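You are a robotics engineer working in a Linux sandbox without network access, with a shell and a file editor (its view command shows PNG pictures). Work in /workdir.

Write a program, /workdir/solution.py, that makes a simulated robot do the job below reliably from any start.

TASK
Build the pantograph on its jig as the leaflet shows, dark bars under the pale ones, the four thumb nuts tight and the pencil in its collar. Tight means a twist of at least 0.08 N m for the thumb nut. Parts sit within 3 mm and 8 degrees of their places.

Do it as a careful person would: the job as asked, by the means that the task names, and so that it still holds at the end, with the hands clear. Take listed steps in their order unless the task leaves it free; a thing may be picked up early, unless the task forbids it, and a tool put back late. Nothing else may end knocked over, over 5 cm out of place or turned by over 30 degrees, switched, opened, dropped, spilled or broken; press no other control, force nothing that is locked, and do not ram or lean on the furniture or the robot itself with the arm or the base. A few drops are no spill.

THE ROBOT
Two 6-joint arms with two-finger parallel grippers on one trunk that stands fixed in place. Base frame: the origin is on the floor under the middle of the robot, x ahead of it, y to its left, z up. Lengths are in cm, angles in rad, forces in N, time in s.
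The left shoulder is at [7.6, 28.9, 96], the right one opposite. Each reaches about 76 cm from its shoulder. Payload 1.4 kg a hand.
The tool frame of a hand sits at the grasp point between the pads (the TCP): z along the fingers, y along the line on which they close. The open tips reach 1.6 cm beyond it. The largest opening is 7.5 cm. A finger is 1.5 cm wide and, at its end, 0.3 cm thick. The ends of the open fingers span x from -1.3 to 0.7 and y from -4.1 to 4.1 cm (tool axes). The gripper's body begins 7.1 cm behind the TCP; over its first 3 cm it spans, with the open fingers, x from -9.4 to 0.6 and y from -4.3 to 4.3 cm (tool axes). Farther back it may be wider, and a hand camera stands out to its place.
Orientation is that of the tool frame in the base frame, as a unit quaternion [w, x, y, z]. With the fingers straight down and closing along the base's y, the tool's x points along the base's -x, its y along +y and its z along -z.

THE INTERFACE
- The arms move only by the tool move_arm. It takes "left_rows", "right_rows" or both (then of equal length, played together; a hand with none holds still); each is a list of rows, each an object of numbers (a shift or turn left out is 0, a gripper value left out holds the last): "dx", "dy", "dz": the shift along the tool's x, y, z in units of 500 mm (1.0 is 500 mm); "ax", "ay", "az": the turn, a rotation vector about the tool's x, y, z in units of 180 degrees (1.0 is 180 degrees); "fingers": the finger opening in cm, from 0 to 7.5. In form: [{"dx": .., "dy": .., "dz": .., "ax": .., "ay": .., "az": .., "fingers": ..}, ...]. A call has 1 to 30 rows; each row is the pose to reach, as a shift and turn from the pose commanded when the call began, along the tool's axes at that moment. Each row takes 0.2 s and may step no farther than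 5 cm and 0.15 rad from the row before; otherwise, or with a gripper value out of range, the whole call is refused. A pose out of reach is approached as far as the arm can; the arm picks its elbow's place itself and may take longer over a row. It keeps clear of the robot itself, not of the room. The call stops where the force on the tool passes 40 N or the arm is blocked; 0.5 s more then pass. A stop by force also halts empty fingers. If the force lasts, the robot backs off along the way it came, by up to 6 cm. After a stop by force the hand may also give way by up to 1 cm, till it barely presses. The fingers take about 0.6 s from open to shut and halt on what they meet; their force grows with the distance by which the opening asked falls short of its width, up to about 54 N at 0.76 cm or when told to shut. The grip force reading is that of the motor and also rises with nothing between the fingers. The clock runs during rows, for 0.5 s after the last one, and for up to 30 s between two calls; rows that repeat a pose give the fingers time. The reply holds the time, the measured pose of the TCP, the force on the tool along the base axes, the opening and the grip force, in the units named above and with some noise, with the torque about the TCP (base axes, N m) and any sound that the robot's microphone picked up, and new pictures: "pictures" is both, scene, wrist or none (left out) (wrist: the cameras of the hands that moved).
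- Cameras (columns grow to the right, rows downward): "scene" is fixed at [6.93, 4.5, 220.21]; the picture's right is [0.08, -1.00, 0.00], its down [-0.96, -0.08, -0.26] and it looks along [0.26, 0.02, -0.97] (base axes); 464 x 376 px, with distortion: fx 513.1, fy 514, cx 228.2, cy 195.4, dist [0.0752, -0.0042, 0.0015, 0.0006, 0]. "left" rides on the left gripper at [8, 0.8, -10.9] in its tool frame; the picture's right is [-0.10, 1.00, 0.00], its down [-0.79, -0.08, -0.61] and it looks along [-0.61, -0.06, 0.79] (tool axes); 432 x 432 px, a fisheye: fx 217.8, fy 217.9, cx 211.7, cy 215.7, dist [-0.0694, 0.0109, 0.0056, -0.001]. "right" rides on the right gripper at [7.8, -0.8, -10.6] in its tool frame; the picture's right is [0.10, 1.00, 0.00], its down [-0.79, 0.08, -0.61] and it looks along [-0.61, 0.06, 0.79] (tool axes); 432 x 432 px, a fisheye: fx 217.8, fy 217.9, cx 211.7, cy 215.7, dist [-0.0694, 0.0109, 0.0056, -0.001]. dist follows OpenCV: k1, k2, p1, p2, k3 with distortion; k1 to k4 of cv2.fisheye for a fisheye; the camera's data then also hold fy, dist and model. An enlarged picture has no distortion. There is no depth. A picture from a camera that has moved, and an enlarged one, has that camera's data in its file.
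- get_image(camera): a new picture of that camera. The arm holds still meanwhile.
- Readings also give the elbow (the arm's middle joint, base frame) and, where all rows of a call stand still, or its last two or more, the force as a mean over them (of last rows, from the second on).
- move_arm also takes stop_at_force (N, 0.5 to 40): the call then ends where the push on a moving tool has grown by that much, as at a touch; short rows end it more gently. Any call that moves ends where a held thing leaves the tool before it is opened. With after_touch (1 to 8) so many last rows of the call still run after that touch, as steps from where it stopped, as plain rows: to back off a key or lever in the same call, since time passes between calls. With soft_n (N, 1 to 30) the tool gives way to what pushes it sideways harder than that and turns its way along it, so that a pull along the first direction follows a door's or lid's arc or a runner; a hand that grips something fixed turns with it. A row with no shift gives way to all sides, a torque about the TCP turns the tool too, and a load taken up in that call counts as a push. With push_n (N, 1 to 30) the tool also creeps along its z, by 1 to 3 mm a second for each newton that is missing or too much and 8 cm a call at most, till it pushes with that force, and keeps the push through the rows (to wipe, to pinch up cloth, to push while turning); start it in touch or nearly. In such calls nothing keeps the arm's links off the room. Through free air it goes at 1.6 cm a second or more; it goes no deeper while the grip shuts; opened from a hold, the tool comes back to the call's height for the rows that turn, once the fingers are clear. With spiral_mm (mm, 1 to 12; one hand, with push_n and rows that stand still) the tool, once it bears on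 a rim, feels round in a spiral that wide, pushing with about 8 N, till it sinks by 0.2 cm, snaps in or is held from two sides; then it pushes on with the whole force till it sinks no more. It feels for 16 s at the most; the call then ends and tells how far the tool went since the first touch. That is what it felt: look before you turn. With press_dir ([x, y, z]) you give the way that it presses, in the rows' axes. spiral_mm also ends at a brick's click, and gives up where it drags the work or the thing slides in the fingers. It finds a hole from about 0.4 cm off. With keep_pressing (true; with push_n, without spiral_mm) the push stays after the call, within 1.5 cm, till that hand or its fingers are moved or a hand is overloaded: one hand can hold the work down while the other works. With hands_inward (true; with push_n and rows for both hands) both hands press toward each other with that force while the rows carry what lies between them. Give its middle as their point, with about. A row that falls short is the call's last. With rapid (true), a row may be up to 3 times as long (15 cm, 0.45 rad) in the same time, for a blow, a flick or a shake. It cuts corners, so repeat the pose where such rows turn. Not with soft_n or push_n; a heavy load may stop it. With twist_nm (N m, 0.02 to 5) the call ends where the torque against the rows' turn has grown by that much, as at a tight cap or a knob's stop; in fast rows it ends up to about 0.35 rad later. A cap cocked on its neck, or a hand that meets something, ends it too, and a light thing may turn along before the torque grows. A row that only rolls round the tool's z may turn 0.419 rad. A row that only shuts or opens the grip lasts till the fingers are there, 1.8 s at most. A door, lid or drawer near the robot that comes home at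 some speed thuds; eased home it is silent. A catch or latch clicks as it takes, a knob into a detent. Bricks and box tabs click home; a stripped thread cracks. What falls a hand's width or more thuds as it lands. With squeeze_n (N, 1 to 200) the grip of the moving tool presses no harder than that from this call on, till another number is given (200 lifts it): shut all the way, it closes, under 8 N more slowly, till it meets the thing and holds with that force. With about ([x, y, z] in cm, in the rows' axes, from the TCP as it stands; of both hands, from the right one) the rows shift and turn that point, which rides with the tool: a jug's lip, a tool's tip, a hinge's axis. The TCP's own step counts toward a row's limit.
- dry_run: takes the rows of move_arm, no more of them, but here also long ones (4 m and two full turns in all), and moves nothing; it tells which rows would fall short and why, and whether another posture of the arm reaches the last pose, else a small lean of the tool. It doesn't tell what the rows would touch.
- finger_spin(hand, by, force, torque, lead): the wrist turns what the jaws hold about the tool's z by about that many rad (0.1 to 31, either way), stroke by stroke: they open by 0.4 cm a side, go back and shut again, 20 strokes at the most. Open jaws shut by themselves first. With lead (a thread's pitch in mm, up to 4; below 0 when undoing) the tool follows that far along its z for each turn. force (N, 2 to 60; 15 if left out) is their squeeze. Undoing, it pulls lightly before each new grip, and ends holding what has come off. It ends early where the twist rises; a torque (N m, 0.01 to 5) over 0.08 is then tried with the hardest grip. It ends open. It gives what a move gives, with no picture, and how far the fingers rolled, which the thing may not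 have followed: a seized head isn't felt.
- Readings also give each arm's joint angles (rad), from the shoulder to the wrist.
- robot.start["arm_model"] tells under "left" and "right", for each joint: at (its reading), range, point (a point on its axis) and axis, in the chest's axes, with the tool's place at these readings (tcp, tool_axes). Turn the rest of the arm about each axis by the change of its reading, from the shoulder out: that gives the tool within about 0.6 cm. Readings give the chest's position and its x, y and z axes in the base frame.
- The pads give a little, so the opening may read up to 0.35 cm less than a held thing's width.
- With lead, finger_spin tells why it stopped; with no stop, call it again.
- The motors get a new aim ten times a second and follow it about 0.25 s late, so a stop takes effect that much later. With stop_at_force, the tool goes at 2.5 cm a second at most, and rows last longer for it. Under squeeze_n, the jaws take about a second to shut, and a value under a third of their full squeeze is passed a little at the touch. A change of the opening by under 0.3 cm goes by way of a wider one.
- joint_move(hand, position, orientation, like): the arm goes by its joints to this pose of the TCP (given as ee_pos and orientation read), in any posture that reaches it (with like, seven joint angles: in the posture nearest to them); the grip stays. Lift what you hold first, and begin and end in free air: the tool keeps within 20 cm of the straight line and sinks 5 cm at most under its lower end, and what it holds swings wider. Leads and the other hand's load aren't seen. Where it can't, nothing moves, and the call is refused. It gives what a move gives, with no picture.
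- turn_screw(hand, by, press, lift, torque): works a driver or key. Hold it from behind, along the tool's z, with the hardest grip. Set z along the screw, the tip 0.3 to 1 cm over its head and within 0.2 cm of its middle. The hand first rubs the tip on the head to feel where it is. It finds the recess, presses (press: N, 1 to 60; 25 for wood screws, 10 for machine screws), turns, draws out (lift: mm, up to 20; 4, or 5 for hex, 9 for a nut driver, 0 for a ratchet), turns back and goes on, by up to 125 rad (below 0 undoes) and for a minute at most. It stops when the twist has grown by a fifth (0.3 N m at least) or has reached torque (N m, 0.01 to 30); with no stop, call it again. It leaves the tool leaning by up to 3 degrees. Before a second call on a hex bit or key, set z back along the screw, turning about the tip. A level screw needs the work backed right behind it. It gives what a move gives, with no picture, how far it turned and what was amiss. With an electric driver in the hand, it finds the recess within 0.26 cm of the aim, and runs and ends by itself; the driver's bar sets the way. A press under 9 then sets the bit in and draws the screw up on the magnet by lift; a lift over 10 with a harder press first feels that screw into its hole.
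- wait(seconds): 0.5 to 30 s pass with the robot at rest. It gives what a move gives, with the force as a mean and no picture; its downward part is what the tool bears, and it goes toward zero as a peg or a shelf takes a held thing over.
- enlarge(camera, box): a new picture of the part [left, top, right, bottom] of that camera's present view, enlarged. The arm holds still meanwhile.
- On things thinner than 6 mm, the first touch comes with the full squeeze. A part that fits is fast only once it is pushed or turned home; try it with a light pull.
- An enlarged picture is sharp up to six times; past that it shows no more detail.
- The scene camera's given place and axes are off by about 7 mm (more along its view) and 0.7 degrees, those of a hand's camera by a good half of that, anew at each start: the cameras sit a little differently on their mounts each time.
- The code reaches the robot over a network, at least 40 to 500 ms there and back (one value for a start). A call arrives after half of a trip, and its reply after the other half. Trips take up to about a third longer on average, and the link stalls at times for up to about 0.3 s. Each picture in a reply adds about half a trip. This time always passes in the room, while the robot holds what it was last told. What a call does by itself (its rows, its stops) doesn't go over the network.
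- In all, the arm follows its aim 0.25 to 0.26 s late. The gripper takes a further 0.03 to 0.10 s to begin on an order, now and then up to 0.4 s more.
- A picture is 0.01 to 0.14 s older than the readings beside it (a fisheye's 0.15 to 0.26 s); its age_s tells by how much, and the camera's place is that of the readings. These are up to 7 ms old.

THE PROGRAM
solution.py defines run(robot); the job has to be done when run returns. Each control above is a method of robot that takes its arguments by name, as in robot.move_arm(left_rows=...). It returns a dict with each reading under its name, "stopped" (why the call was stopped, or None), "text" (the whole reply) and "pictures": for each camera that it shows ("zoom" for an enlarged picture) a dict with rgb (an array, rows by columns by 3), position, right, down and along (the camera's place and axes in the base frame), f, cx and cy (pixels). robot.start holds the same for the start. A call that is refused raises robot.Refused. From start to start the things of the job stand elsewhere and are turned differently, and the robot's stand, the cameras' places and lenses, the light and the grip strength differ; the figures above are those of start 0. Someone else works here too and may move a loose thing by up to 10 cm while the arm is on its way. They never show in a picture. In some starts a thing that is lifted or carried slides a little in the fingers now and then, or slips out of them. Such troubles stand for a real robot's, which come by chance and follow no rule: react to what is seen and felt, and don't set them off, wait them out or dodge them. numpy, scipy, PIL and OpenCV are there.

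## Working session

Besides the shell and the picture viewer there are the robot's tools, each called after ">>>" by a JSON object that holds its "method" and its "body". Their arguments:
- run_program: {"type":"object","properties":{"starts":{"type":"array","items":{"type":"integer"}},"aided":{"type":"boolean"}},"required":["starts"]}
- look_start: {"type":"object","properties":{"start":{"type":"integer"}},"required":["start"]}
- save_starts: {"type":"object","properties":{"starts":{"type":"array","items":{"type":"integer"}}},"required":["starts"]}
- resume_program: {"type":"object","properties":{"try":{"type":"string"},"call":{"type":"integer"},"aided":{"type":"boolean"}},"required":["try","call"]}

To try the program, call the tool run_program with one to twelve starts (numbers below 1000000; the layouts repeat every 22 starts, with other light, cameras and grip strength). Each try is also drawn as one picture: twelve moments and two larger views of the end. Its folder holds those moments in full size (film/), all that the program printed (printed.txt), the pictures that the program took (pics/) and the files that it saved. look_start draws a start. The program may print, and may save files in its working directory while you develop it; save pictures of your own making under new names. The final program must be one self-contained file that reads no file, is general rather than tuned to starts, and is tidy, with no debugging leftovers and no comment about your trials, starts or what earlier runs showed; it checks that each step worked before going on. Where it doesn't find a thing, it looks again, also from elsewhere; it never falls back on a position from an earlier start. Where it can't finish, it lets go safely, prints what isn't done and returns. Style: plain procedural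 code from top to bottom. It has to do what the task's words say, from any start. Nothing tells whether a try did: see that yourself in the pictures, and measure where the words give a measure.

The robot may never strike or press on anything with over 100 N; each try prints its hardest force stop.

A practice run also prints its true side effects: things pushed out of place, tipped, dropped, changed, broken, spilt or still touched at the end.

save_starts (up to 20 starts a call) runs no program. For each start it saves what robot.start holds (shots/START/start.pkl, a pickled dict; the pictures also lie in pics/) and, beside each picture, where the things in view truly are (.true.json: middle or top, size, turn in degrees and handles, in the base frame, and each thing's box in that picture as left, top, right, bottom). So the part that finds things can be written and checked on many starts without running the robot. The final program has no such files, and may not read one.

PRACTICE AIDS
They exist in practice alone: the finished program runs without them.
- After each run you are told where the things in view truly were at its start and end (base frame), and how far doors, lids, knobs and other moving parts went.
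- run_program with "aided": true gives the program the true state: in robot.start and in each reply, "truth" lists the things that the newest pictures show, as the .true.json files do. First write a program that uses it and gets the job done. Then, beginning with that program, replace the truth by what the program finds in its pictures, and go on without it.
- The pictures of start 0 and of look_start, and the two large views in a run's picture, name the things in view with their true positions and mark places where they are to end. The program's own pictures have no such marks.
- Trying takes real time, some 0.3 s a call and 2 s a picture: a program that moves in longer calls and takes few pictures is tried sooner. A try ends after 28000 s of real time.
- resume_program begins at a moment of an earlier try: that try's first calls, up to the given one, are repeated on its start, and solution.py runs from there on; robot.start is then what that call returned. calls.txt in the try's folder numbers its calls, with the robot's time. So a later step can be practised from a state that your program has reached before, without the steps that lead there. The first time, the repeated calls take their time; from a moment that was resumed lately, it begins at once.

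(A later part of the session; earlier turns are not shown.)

>>> {"method": "run_program", "body": {"starts": [22,23,24,27,29,31,33,35,37,39,40,41], "aided": true}}

```text
start 22: the program ran to its end; ended at 207 s after 163 calls; force stops 0; side effects: none; picture: runs/012_start22/film.png
truly, at the start (base frame, cm): pantograph jig middle [45.7, -3.0, 76.5], turned -90.0 degrees; pivot post middle [61.1, -36.0, 76.3], turned 0.0 degrees; pivot post middle [27.4, -21.7, 76.3], turned -33.0 degrees; pivot post middle [61.8, -16.8, 76.3], turned 169.0 degrees; pivot post middle [42.0, -26.7, 76.3], turned -129.0 degrees; long dark bar middle [39.1, 29.3, 75.7], turned 9.0 degrees; short dark bar middle [37.5, 39.2, 75.7], turned 9.0 degrees; short pale bar middle [40.0, 24.4, 75.7], turned 9.0 degrees; long pale bar middle [38.3, 34.2, 76.4], turned 9.0 degrees; red pencil stub middle [59.7, -26.3, 78.7], turned 117.0 degrees; thumb nut middle [30.1, -8.2, 74.7], turned 99.0 degrees; thumb nut middle [33.5, -25.5, 74.7], turned -172.0 degrees; thumb nut middle [48.8, -29.0, 74.7], turned -79.0 degrees; thumb nut middle [30.0, -2.9, 74.7], turned -134.0 degrees; bar rest middle [38.7, 31.8, 74.7], turned -81.0 degrees; pencil block middle [59.7, -26.4, 76.0], turned 117.0 degrees
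truly, at the end (base frame, cm): pantograph jig middle [45.7, -3.0, 76.5], turned -90.0 degrees; pivot post middle [61.1, -36.0, 76.3], turned 0.0 degrees; pivot post middle [27.4, -21.7, 76.3], turned -33.0 degrees; pivot post middle [61.8, -16.8, 76.3], turned 169.0 degrees; pivot post middle [42.0, -26.7, 76.3], turned -129.0 degrees; long dark bar middle [39.1, 29.3, 75.7], turned 9.0 degrees; short dark bar middle [37.5, 39.2, 75.7], turned 9.0 degrees; short pale bar middle [40.0, 24.4, 75.7], turned 9.0 degrees; long pale bar middle [38.3, 34.2, 76.4], turned 9.0 degrees; red pencil stub middle [59.7, -26.3, 78.7], turned 117.0 degrees; thumb nut middle [30.1, -8.2, 74.7], turned 99.0 degrees; thumb nut middle [33.5, -25.5, 74.7], turned -172.0 degrees; thumb nut middle [48.8, -29.0, 74.7], turned -79.0 degrees; thumb nut middle [30.0, -2.9, 74.7], turned -134.0 degrees; bar rest middle [38.7, 31.8, 74.7], turned -81.0 degrees; address label middle [49.2, 54.5, 81.5], turned -90.0 degrees
[('long dark bar', 'long dark bar'), ('short pale bar', 'short pale bar'), ('post 3', 'post')]

start 23: the program ran to its end; ended at 237 s after 128 calls; force stops 0; side effects: none; picture: runs/012_start23/film.png
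truly, at the start (base frame, cm): pantograph jig middle [40.7, -3.0, 76.5], turned -90.0 degrees; pivot post middle [25.5, -27.3, 76.3], turned -58.0 degrees; pivot post middle [47.8, -25.1, 76.3], turned 74.0 degrees; pivot post middle [29.3, -36.6, 76.3], turned 64.0 degrees; pivot post middle [48.8, -35.1, 76.3], turned -142.0 degrees; long dark bar middle [41.1, 26.2, 75.7], turned -12.0 degrees; short dark bar middle [43.2, 35.9, 75.7], turned -12.0 degrees; short pale bar middle [40.1, 21.3, 75.7], turned -12.0 degrees; long pale bar middle [42.2, 31.0, 76.4], turned -12.0 degrees; red pencil stub middle [60.5, -27.8, 78.7], turned 69.0 degrees; thumb nut middle [34.0, -30.3, 74.7], turned -115.0 degrees; thumb nut middle [23.5, -1.2, 74.7], turned 13.0 degrees; thumb nut middle [30.0, -25.5, 74.7], turned 39.0 degrees; thumb nut middle [42.3, -32.7, 74.7], turned -157.0 degrees; address label middle [44.2, 54.5, 81.5], turned -90.0 degrees; bar rest middle [41.6, 28.6, 74.7], turned -102.0 degrees
truly, at the end (base frame, cm): pantograph jig middle [40.7, -3.0, 76.5], turned -90.0 degrees; pivot post middle [25.5, -27.3, 76.3], turned -58.0 degrees; pivot post middle [47.8, -25.1, 76.3], turned 74.0 degrees; pivot post middle [29.3, -36.6, 76.3], turned 64.0 degrees; long dark bar middle [41.1, 26.2, 75.7], turned -12.0 degrees; short dark bar middle [43.2, 35.9, 75.7], turned -12.0 degrees; short pale bar middle [40.1, 21.3, 75.7], turned -12.0 degrees; long pale bar middle [42.2, 31.0, 76.4], turned -12.0 degrees; red pencil stub middle [60.5, -27.8, 78.7], turned 69.0 degrees; thumb nut middle [34.0, -30.3, 74.7], turned -115.0 degrees; thumb nut middle [23.5, -1.2, 74.7], turned 13.0 degrees; thumb nut middle [30.0, -25.5, 74.7], turned 39.0 degrees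; address label middle [44.2, 54.5, 81.5], turned -90.0 degrees; bar rest middle [41.6, 28.6, 74.7], turned -102.0 degrees; label feeder middle [46.8, 54.5, 77.7], turned -90.0 degrees; red tape gun middle [41.0, 68.2, 76.9], turned 5.0 degrees
[('long dark bar', 'long dark bar'), ('short pale bar', 'short pale bar')]

start 24: the program ran to its end; ended at 212 s after 94 calls; force stops 0; side effects: none; picture: runs/012_start24/film.png
truly, at the start (base frame, cm): pantograph jig middle [55.7, -23.0, 76.5], turned -90.0 degrees; pivot post middle [39.0, -19.9, 76.3], turned -111.0 degrees; pivot post middle [39.5, -57.1, 76.3], turned -34.0 degrees; pivot post middle [70.2, -41.2, 76.3], turned 113.0 degrees; pivot post middle [50.0, -46.5, 76.3], turned 15.0 degrees; long dark bar middle [51.8, 10.9, 75.7], turned 33.0 degrees; short dark bar middle [46.4, 19.3, 75.7], turned 33.0 degrees; short pale bar middle [54.5, 6.7, 75.7], turned 33.0 degrees; long pale bar middle [49.1, 15.1, 76.4], turned 33.0 degrees; red pencil stub middle [73.3, -48.2, 78.7], turned 112.0 degrees; thumb nut middle [55.3, -47.6, 74.7], turned -5.0 degrees; thumb nut middle [45.7, -52.1, 74.7], turned 23.0 degrees; thumb nut middle [39.8, -24.2, 74.7], turned -42.0 degrees; thumb nut middle [64.7, -47.5, 74.7], turned -154.0 degrees; address label middle [59.2, 34.5, 81.5], turned -90.0 degrees; red tape gun middle [56.1, 48.2, 76.9], turned 5.0 degrees
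truly, at the end (base frame, cm): pantograph jig middle [55.7, -23.0, 76.5], turned -90.0 degrees; pivot post middle [39.0, -19.9, 76.3], turned -111.0 degrees; pivot post middle [39.5, -57.1, 76.3], turned -34.0 degrees; pivot post middle [70.2, -41.2, 76.3], turned 113.0 degrees; pivot post middle [50.0, -46.5, 76.3], turned 15.0 degrees; long dark bar middle [51.8, 10.9, 75.7], turned 33.0 degrees; short dark bar middle [46.4, 19.3, 75.7], turned 33.0 degrees; short pale bar middle [54.5, 6.7, 75.7], turned 33.0 degrees; long pale bar middle [49.1, 15.1, 76.4], turned 33.0 degrees; red pencil stub middle [73.3, -48.2, 78.7], turned 112.0 degrees; thumb nut middle [55.3, -47.6, 74.7], turned -5.0 degrees; thumb nut middle [45.7, -52.1, 74.7], turned 23.0 degrees; thumb nut middle [39.8, -24.2, 74.7], turned -42.0 degrees; thumb nut middle [64.7, -47.5, 74.7], turned -154.0 degrees; address label middle [59.2, 34.5, 81.5], turned -90.0 degrees; red tape gun middle [56.1, 48.2, 76.9], turned 5.0 degrees
truly, parts that move: brown carton right bottom flap turns from 90 (shut) to 0 (open) degrees: -0 at the start, -0 to -0 on the way, -0 at the end; brown carton back bottom flap turns from 90 (shut) to 0 (open) degrees: 0 at the start, 0 to 0 on the way, 0 at the end
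[('long pale bar', 'long pale bar')]

start 27: the program ran to its end; ended at 144 s after 67 calls; force stops 0; side effects: none; picture: runs/012_start27/film.png
truly, at the start (base frame, cm): pantograph jig middle [45.7, 27.0, 76.5], turned -90.0 degrees; pivot post middle [28.5, 38.1, 76.3], turned -25.0 degrees; pivot post middle [29.0, 21.8, 76.3], turned -148.0 degrees; pivot post middle [64.8, -2.8, 76.3], turned 133.0 degrees; pivot post middle [56.0, -4.3, 76.3], turned 167.0 degrees; long dark bar middle [42.7, 55.7, 75.7], turned -12.0 degrees; short dark bar middle [44.8, 65.5, 75.7], turned -12.0 degrees; short pale bar middle [41.6, 50.8, 75.7], turned -12.0 degrees; long pale bar middle [43.7, 60.6, 76.4], turned -12.0 degrees; red pencil stub middle [64.9, 8.4, 78.7], turned 94.0 degrees; thumb nut middle [41.7, 4.6, 74.7], turned -57.0 degrees; thumb nut middle [46.9, 2.8, 74.7], turned 34.0 degrees; thumb nut middle [37.2, -1.3, 74.7], turned 20.0 degrees; thumb nut middle [51.4, -2.0, 74.7], turned 109.0 degrees; bar rest middle [43.2, 58.2, 74.7], turned -102.0 degrees
truly, at the end (base frame, cm): pantograph jig middle [45.7, 27.0, 76.5], turned -90.0 degrees; pivot post middle [29.0, 21.8, 76.3], turned -148.0 degrees; pivot post middle [64.8, -2.8, 76.3], turned 133.0 degrees; pivot post middle [56.0, -4.3, 76.3], turned 167.0 degrees; long dark bar middle [42.7, 55.7, 75.7], turned -12.0 degrees; short dark bar middle [44.8, 65.5, 75.7], turned -12.0 degrees; short pale bar middle [41.6, 50.8, 75.7], turned -12.0 degrees; long pale bar middle [43.7, 60.6, 76.4], turned -12.0 degrees; red pencil stub middle [64.9, 8.4, 78.7], turned 94.0 degrees; thumb nut middle [41.7, 4.6, 74.7], turned -57.0 degrees; thumb nut middle [46.9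, 2.8, 74.7], turned 34.0 degrees; thumb nut middle [37.2, -1.3, 74.7], turned 20.0 degrees; thumb nut middle [51.4, -2.0, 74.7], turned 109.0 degrees; bar rest middle [43.2, 58.2, 74.7], turned -102.0 degrees
[]

start 29: the program ran to its end; ended at 186 s after 130 calls; force stops 0; side effects: none; picture: runs/012_start29/film.png
truly, at the start (base frame, cm): pantograph jig middle [40.5, -2.0, 76.5], turned 84.0 degrees; pivot post middle [43.7, -34.3, 76.3], turned 64.0 degrees; pivot post middle [23.2, -25.4, 76.3], turned 20.0 degrees; pivot post middle [51.9, -36.1, 76.3], turned 162.0 degrees; pivot post middle [56.9, -9.0, 76.3], turned -131.0 degrees; long dark bar middle [39.7, 26.0, 75.7], turned 0.0 degrees; short dark bar middle [39.7, 36.0, 75.7], turned 0.0 degrees; short pale bar middle [39.7, 21.0, 75.7], turned 0.0 degrees; long pale bar middle [34.7, 41.8, 75.0], turned 6.0 degrees; red pencil stub middle [64.4, -27.7, 78.7], turned 78.0 degrees; thumb nut middle [41.0, -28.0, 74.7], turned 68.0 degrees; thumb nut middle [22.6, -18.5, 74.7], turned -136.0 degrees; thumb nut middle [33.7, -35.5, 74.7], turned 70.0 degrees; thumb nut middle [28.0, -28.2, 74.7], turned 143.0 degrees; bar rest middle [39.7, 28.5, 74.7], turned -90.0 degrees; pencil block middle [64.4, -27.8, 76.0], turned 78.0 degrees
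truly, at the end (base frame, cm): pantograph jig middle [40.5, -2.0, 76.5], turned 84.0 degrees; pivot post middle [43.7, -34.3, 76.3], turned 64.0 degrees; pivot post middle [23.2, -25.4, 76.3], turned 20.0 degrees; pivot post middle [51.9, -36.1, 76.3], turned 162.0 degrees; pivot post middle [56.9, -9.0, 76.3], turned -131.0 degrees; long dark bar middle [39.7, 26.0, 75.7], turned 0.0 degrees; short dark bar middle [39.7, 36.0, 75.7], turned 0.0 degrees; short pale bar middle [39.7, 21.0, 75.7], turned 0.0 degrees; long pale bar middle [34.7, 41.8, 75.0], turned 6.0 degrees; red pencil stub middle [64.4, -27.7, 78.7], turned 78.0 degrees; thumb nut middle [41.0, -28.0, 74.7], turned 68.0 degrees; thumb nut middle [22.6, -18.5, 74.7], turned -136.0 degrees; thumb nut middle [33.7, -35.5, 74.7], turned 70.0 degrees; thumb nut middle [28.0, -28.2, 74.7], turned 143.0 degrees; address label middle [44.2, 54.5, 81.5], turned -90.0 degrees; bar rest middle [39.7, 28.5, 74.7], turned -90.0 degrees
[('post 3', 'post')]

start 31: the program ran to its end; ended at 93 s after 51 calls; force stops 0; side effects: none; picture: runs/012_start31/film.png
truly, at the start (base frame, cm): pantograph jig middle [45.7, -3.0, 76.5], turned -90.0 degrees; pivot post middle [28.1, -28.2, 76.3], turned -139.0 degrees; pivot post middle [45.7, -32.6, 76.3], turned 20.0 degrees; pivot post middle [40.4, -29.1, 76.3], turned 139.0 degrees; pivot post middle [47.1, -28.5, 76.3], turned -90.0 degrees; long dark bar middle [44.4, 25.1, 75.7], turned -7.0 degrees; short dark bar middle [45.6, 35.1, 75.7], turned -7.0 degrees; short pale bar middle [43.8, 20.2, 75.7], turned -7.0 degrees; long pale bar middle [50.4, 42.2, 75.0], turned -168.0 degrees; red pencil stub middle [62.9, -29.0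, 78.7], turned 81.0 degrees; thumb nut middle [30.5, -36.2, 74.7], turned -47.0 degrees; thumb nut middle [36.0, -32.4, 74.7], turned -171.0 degrees; thumb nut middle [50.5, -37.2, 74.7], turned -177.0 degrees; thumb nut middle [53.5, -25.0, 74.7], turned -11.0 degrees; address label middle [49.2, 54.5, 81.5], turned -90.0 degrees; bar rest middle [44.7, 27.6, 74.7], turned -97.0 degrees
truly, at the end (base frame, cm): pantograph jig middle [45.7, -3.0, 76.5], turned -90.0 degrees; pivot post middle [28.1, -28.2, 76.3], turned -139.0 degrees; pivot post middle [45.7, -32.6, 76.3], turned 20.0 degrees; pivot post middle [40.4, -29.1, 76.3], turned 139.0 degrees; pivot post middle [47.1, -28.5, 76.3], turned -90.0 degrees; long dark bar middle [44.4, 25.1, 75.7], turned -7.0 degrees; short pale bar middle [43.8, 20.2, 75.7], turned -7.0 degrees; long pale bar middle [50.4, 42.2, 75.0], turned -168.0 degrees; red pencil stub middle [62.9, -29.0, 78.7], turned 81.0 degrees; thumb nut middle [30.5, -36.2, 74.7], turned -47.0 degrees; thumb nut middle [36.0, -32.4, 74.7], turned -171.0 degrees; thumb nut middle [50.5, -37.2, 74.7], turned -177.0 degrees; thumb nut middle [53.5, -25.0, 74.7], turned -11.0 degrees; bar rest middle [44.7, 27.6, 74.7], turned -97.0 degrees; label feeder middle [51.8, 54.5, 77.7], turned -90.0 degrees; red tape gun middle [46.1, 68.2, 76.9], turned 5.0 degrees
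[]

start 33: the program ran to its end; ended at 168 s after 105 calls; force stops 0; side effects: none; picture: runs/012_start33/film.png
truly, at the start (base frame, cm): pantograph jig middle [52.0, 0.3, 76.5], turned 88.0 degrees; pivot post middle [44.4, -26.7, 76.3], turned -60.0 degrees; pivot post middle [42.8, -31.8, 76.3], turned 128.0 degrees; pivot post middle [51.1, -21.3, 76.3], turned -33.0 degrees; pivot post middle [56.6, -25.6, 76.3], turned 54.0 degrees; long dark bar middle [50.3, 35.2, 75.7], turned 14.0 degrees; short dark bar middle [47.9, 44.9, 75.7], turned 14.0 degrees; short pale bar middle [51.5, 30.3, 75.7], turned 14.0 degrees; long pale bar middle [49.1, 40.0, 76.4], turned 14.0 degrees; red pencil stub middle [63.3, -22.5, 78.7], turned 94.0 degrees; thumb nut middle [38.8, -26.1, 74.7], turned -119.0 degrees; thumb nut middle [52.3, -31.1, 74.7], turned -96.0 degrees; thumb nut middle [31.3, -29.7, 74.7], turned 99.0 degrees; thumb nut middle [32.1, -19.3, 74.7], turned -109.0 degrees; bar rest middle [49.7, 37.6, 74.7], turned -76.0 degrees
truly, at the end (base frame, cm): pantograph jig middle [52.0, 0.3, 76.5], turned 88.0 degrees; pivot post middle [44.4, -26.7, 76.3], turned -60.0 degrees; pivot post middle [42.8, -31.8, 76.3], turned 128.0 degrees; pivot post middle [51.1, -21.3, 76.3], turned -33.0 degrees; pivot post middle [56.6, -25.6, 76.3], turned 54.0 degrees; long dark bar middle [50.3, 35.2, 75.7], turned 14.0 degrees; short dark bar middle [47.9, 44.9, 75.7], turned 14.0 degrees; short pale bar middle [51.5, 30.3, 75.7], turned 14.0 degrees; long pale bar middle [49.1, 40.0, 76.4], turned 14.0 degrees; red pencil stub middle [63.3, -22.5, 78.7], turned 94.0 degrees; thumb nut middle [38.8, -26.1, 74.7], turned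 -119.0 degrees; thumb nut middle [52.3, -31.1, 74.7], turned -96.0 degrees; thumb nut middle [31.3, -29.7, 74.7], turned 99.0 degrees; thumb nut middle [32.1, -19.3, 74.7], turned -109.0 degrees; bar rest middle [49.7, 37.6, 74.7], turned -76.0 degrees; address label middle [54.2, 59.5, 81.5], turned -90.0 degrees
[('long dark bar', 'long dark bar')]

start 35: the program ran to its end; ended at 85 s after 62 calls; force stops 0; side effects: none; picture: runs/012_start35/film.png
truly, at the start (base frame, cm): pantograph jig middle [45.0, -14.3, 76.5], turned 79.0 degrees; pivot post middle [27.2, -18.7, 76.3], turned 6.0 degrees; pivot post middle [38.8, -46.4, 76.3], turned -49.0 degrees; pivot post middle [67.2, -43.7, 76.3], turned -178.0 degrees; pivot post middle [28.0, -38.4, 76.3], turned 20.0 degrees; long dark bar middle [40.1, 17.0, 75.7], turned 16.0 degrees; short dark bar middle [37.3, 26.6, 75.7], turned 16.0 degrees; short pale bar middle [41.5, 12.2, 75.7], turned 16.0 degrees; long pale bar middle [38.7, 21.8, 76.4], turned 16.0 degrees; red pencil stub middle [55.7, -39.2, 78.7], turned 76.0 degrees; thumb nut middle [52.1, -48.5, 74.7], turned -93.0 degrees; thumb nut middle [26.2, -31.7, 74.7], turned 28.0 degrees; thumb nut middle [62.5, -39.7, 74.7], turned 150.0 degrees; thumb nut middle [61.5, -46.5, 74.7], turned 42.0 degrees; bar rest middle [39.4, 19.4, 74.7], turned -74.0 degrees
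truly, at the end (base frame, cm): pantograph jig middle [45.0, -14.3, 76.5], turned 79.0 degrees; pivot post middle [27.2, -18.7, 76.3], turned 6.0 degrees; pivot post middle [38.8, -46.4, 76.3], turned -49.0 degrees; pivot post middle [67.2, -43.7, 76.3], turned -178.0 degrees; pivot post middle [28.0, -38.4, 76.3], turned 20.0 degrees; long dark bar middle [40.1, 17.0, 75.7], turned 16.0 degrees; short dark bar middle [37.3, 26.6, 75.7], turned 16.0 degrees; short pale bar middle [41.5, 12.2, 75.7], turned 16.0 degrees; long pale bar middle [38.7, 21.8, 76.4], turned 16.0 degrees; red pencil stub middle [55.7, -39.2, 78.7], turned 76.0 degrees; thumb nut middle [52.1, -48.5, 74.7], turned -93.0 degrees; thumb nut middle [26.2, -31.7, 74.7], turned 28.0 degrees; thumb nut middle [62.5, -39.7, 74.7], turned 150.0 degrees; thumb nut middle [61.5, -46.5, 74.7], turned 42.0 degrees; address label middle [49.2, 44.5, 81.5], turned -90.0 degrees; bar rest middle [39.4, 19.4, 74.7], turned -74.0 degrees
[]

start 37: the program ran to its end; ended at 181 s after 95 calls; force stops 0; side effects: none; picture: runs/012_start37/film.png
truly, at the start (base frame, cm): pantograph jig middle [55.7, 7.0, 76.5], turned -90.0 degrees; pivot post middle [40.2, 10.8, 76.3], turned 36.0 degrees; pivot post middle [47.6, -23.9, 76.3], turned 81.0 degrees; pivot post middle [50.9, -20.1, 76.3], turned -113.0 degrees; pivot post middle [42.0, -18.2, 76.3], turned -62.0 degrees; long dark bar middle [53.6, 39.2, 75.7], turned 11.0 degrees; short dark bar middle [51.8, 49.0, 75.7], turned 11.0 degrees; short pale bar middle [54.5, 34.3, 75.7], turned 11.0 degrees; long pale bar middle [52.7, 44.1, 76.4], turned 11.0 degrees; red pencil stub middle [61.2, -15.8, 78.7], turned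 96.0 degrees; thumb nut middle [70.5, -23.5, 74.7], turned 66.0 degrees; thumb nut middle [72.7, -18.4, 74.7], turned 59.0 degrees; thumb nut middle [55.7, -18.5, 74.7], turned 18.0 degrees; thumb nut middle [40.6, 0.7, 74.7], turned 139.0 degrees; bar rest middle [53.1, 41.7, 74.7], turned -79.0 degrees
truly, at the end (base frame, cm): pantograph jig middle [55.7, 7.0, 76.5], turned -90.0 degrees; pivot post middle [40.2, 10.8, 76.3], turned 36.0 degrees; pivot post middle [47.6, -23.9, 76.3], turned 81.0 degrees; pivot post middle [50.9, -20.1, 76.3], turned -113.0 degrees; pivot post middle [42.0, -18.2, 76.3], turned -62.0 degrees; long dark bar middle [53.6, 39.2, 75.7], turned 11.0 degrees; short dark bar middle [51.8, 49.0, 75.7], turned 11.0 degrees; short pale bar middle [54.5, 34.3, 75.7], turned 11.0 degrees; long pale bar middle [52.7, 44.1, 76.4], turned 11.0 degrees; red pencil stub middle [61.2, -15.8, 78.7], turned 96.0 degrees; thumb nut middle [70.5, -23.5, 74.7], turned 66.0 degrees; thumb nut middle [72.7, -18.4, 74.7], turned 59.0 degrees; thumb nut middle [55.7, -18.5, 74.7], turned 18.0 degrees; thumb nut middle [40.6, 0.7, 74.7], turned 139.0 degrees; bar rest middle [53.1, 41.7, 74.7], turned -79.0 degrees; address label middle [59.2, 64.5, 81.5], turned -90.0 degrees
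[('long dark bar', 'long dark bar')]

start 39: the program ran to its end; ended at 137 s after 88 calls; force stops 0; side effects: none; picture: runs/012_start39/film.png
truly, at the start (base frame, cm): pantograph jig middle [52.4, -14.5, 76.5], turned -91.0 degrees; pivot post middle [38.1, -23.2, 76.3], turned -94.0 degrees; pivot post middle [57.2, -47.7, 76.3], turned 145.0 degrees; pivot post middle [68.7, -26.2, 76.3], turned -48.0 degrees; pivot post middle [42.4, -47.6, 76.3], turned -146.0 degrees; long dark bar middle [55.6, 20.5, 75.7], turned 24.0 degrees; short dark bar middle [51.6, 29.6, 75.7], turned 24.0 degrees; short pale bar middle [57.6, 15.9, 75.7], turned 24.0 degrees; long pale bar middle [53.6, 25.0, 76.4], turned 24.0 degrees; red pencil stub middle [66.6, -39.7, 78.7], turned 100.0 degrees; thumb nut middle [36.2, -17.2, 74.7], turned 1.0 degrees; thumb nut middle [53.6, -38.4, 74.7], turned -147.0 degrees; thumb nut middle [74.4, -38.0, 74.7], turned -179.0 degrees; thumb nut middle [65.0, -48.4, 74.7], turned -125.0 degrees; address label middle [59.2, 44.5, 81.5], turned -90.0 degrees; bar rest middle [54.6, 22.8, 74.7], turned -66.0 degrees
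truly, at the end (base frame, cm): pantograph jig middle [52.4, -14.5, 76.5], turned -91.0 degrees; pivot post middle [38.1, -23.2, 76.3], turned -94.0 degrees; pivot post middle [57.2, -47.7, 76.3], turned 145.0 degrees; pivot post middle [68.7, -26.2, 76.3], turned -48.0 degrees; pivot post middle [42.4, -47.6, 76.3], turned -146.0 degrees; long dark bar middle [55.6, 20.5, 75.7], turned 24.0 degrees; short dark bar middle [51.6, 29.6, 75.7], turned 24.0 degrees; short pale bar middle [57.6, 15.9, 75.7], turned 24.0 degrees; long pale bar middle [53.6, 25.0, 76.4], turned 24.0 degrees; red pencil stub middle [66.6, -39.7, 78.7], turned 100.0 degrees; thumb nut middle [36.2, -17.2, 74.7], turned 1.0 degrees; thumb nut middle [53.6, -38.4, 74.7], turned -147.0 degrees; thumb nut middle [74.4, -38.0, 74.7], turned -179.0 degrees; thumb nut middle [65.0, -48.4, 74.7], turned -125.0 degrees; address label middle [59.2, 44.5, 81.5], turned -90.0 degrees; bar rest middle [54.6, 22.8, 74.7], turned -66.0 degrees
[('short pale bar', 'short pale bar')]

start 40: the program ran to its end; ended at 192 s after 107 calls; force stops 0; side effects: none; picture: runs/012_start40/film.png
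truly, at the start (base frame, cm): pantograph jig middle [50.7, -3.0, 76.5], turned -90.0 degrees; pivot post middle [63.2, -30.6, 76.3], turned 132.0 degrees; pivot post middle [41.7, -27.2, 76.3], turned 141.0 degrees; pivot post middle [32.0, -36.8, 76.3], turned -144.0 degrees; pivot post middle [39.9, -37.6, 76.3], turned 40.0 degrees; long dark bar middle [51.3, 27.0, 75.7], turned -32.0 degrees; short dark bar middle [56.7, 35.4, 75.7], turned -32.0 degrees; short pale bar middle [48.6, 22.8, 75.7], turned -32.0 degrees; long pale bar middle [54.0, 31.2, 76.4], turned -32.0 degrees; red pencil stub middle [55.7, -31.1, 78.7], turned 115.0 degrees; thumb nut middle [35.2, 1.0, 74.7], turned -58.0 degrees; thumb nut middle [37.6, -25.8, 74.7], turned 88.0 degrees; thumb nut middle [75.5, -34.5, 74.7], turned -123.0 degrees; thumb nut middle [35.8, -7.5, 74.7], turned -161.0 degrees; pencil block middle [55.7, -31.2, 76.0], turned 115.0 degrees; bar rest middle [52.7, 29.1, 74.7], turned -122.0 degrees
truly, at the end (base frame, cm): pantograph jig middle [50.7, -3.0, 76.5], turned -90.0 degrees; pivot post middle [63.2, -30.6, 76.3], turned 132.0 degrees; pivot post middle [41.7, -27.2, 76.3], turned 141.0 degrees; pivot post middle [32.0, -36.8, 76.3], turned -144.0 degrees; pivot post middle [39.9, -37.6, 76.3], turned 40.0 degrees; long dark bar middle [51.3, 27.0, 75.7], turned -32.0 degrees; short dark bar middle [56.7, 35.4, 75.7], turned -32.0 degrees; short pale bar middle [48.6, 22.8, 75.7], turned -32.0 degrees; long pale bar middle [54.0, 31.2, 76.4], turned -32.0 degrees; red pencil stub middle [55.7, -31.1, 78.7], turned 115.0 degrees; thumb nut middle [35.2, 1.0, 74.7], turned -58.0 degrees; thumb nut middle [37.6, -25.8, 74.7], turned 88.0 degrees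; thumb nut middle [75.5, -34.5, 74.7], turned -123.0 degrees; thumb nut middle [35.8, -7.5, 74.7], turned -161.0 degrees; address label middle [54.2, 54.5, 81.5], turned -90.0 degrees; bar rest middle [52.7, 29.1, 74.7], turned -122.0 degrees
[('long pale bar', 'long pale bar')]

start 41: the program ran to its end; ended at 125 s after 82 calls; force stops 0; side effects: none; picture: runs/012_start41/film.png
truly, at the start (base frame, cm): pantograph jig middle [46.7, -4.5, 76.5], turned 85.0 degrees; pivot post middle [50.4, -27.1, 76.3], turned -8.0 degrees; pivot post middle [45.2, -35.7, 76.3], turned 102.0 degrees; pivot post middle [58.5, -37.5, 76.3], turned 2.0 degrees; pivot post middle [53.9, -27.7, 76.3], turned -61.0 degrees; long dark bar middle [50.1, 27.5, 75.7], turned -5.0 degrees; short dark bar middle [50.9, 37.5, 75.7], turned -5.0 degrees; short pale bar middle [49.6, 22.5, 75.7], turned -5.0 degrees; long pale bar middle [43.7, 33.7, 76.2], turned 175.0 degrees; red pencil stub middle [52.6, -35.9, 78.7], turned 67.0 degrees; thumb nut middle [40.5, -30.6, 74.7], turned 126.0 degrees; thumb nut middle [61.3, -33.4, 74.7], turned -148.0 degrees; thumb nut middle [33.9, -26.8, 74.7], turned -11.0 degrees; thumb nut middle [45.1, -31.5, 74.7], turned -57.0 degrees; bar rest middle [50.3, 30.0, 74.7], turned -95.0 degrees; address label middle [54.2, 54.5, 81.5], turned -90.0 degrees
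truly, at the end (base frame, cm): pantograph jig middle [46.7, -4.5, 76.5], turned 85.0 degrees; pivot post middle [50.4, -27.1, 76.3], turned -8.0 degrees; pivot post middle [45.2, -35.7, 76.3], turned 102.0 degrees; pivot post middle [58.5, -37.5, 76.3], turned 2.0 degrees; pivot post middle [53.9, -27.7, 76.3], turned -61.0 degrees; long dark bar middle [50.1, 27.5, 75.7], turned -5.0 degrees; short dark bar middle [50.9, 37.5, 75.7], turned -5.0 degrees; short pale bar middle [49.6, 22.5, 75.7], turned -5.0 degrees; long pale bar middle [43.7, 33.7, 76.2], turned 175.0 degrees; red pencil stub middle [52.6, -35.9, 78.7], turned 67.0 degrees; thumb nut middle [40.5, -30.6, 74.7], turned 126.0 degrees; thumb nut middle [61.3, -33.4, 74.7], turned -148.0 degrees; thumb nut middle [33.9, -26.8, 74.7], turned -11.0 degrees; thumb nut middle [45.1, -31.5, 74.7], turned -57.0 degrees; pencil block middle [52.6, -36.0, 76.0], turned 67.0 degrees; bar rest middle [50.3, 30.0, 74.7], turned -95.0 degrees
[]
```

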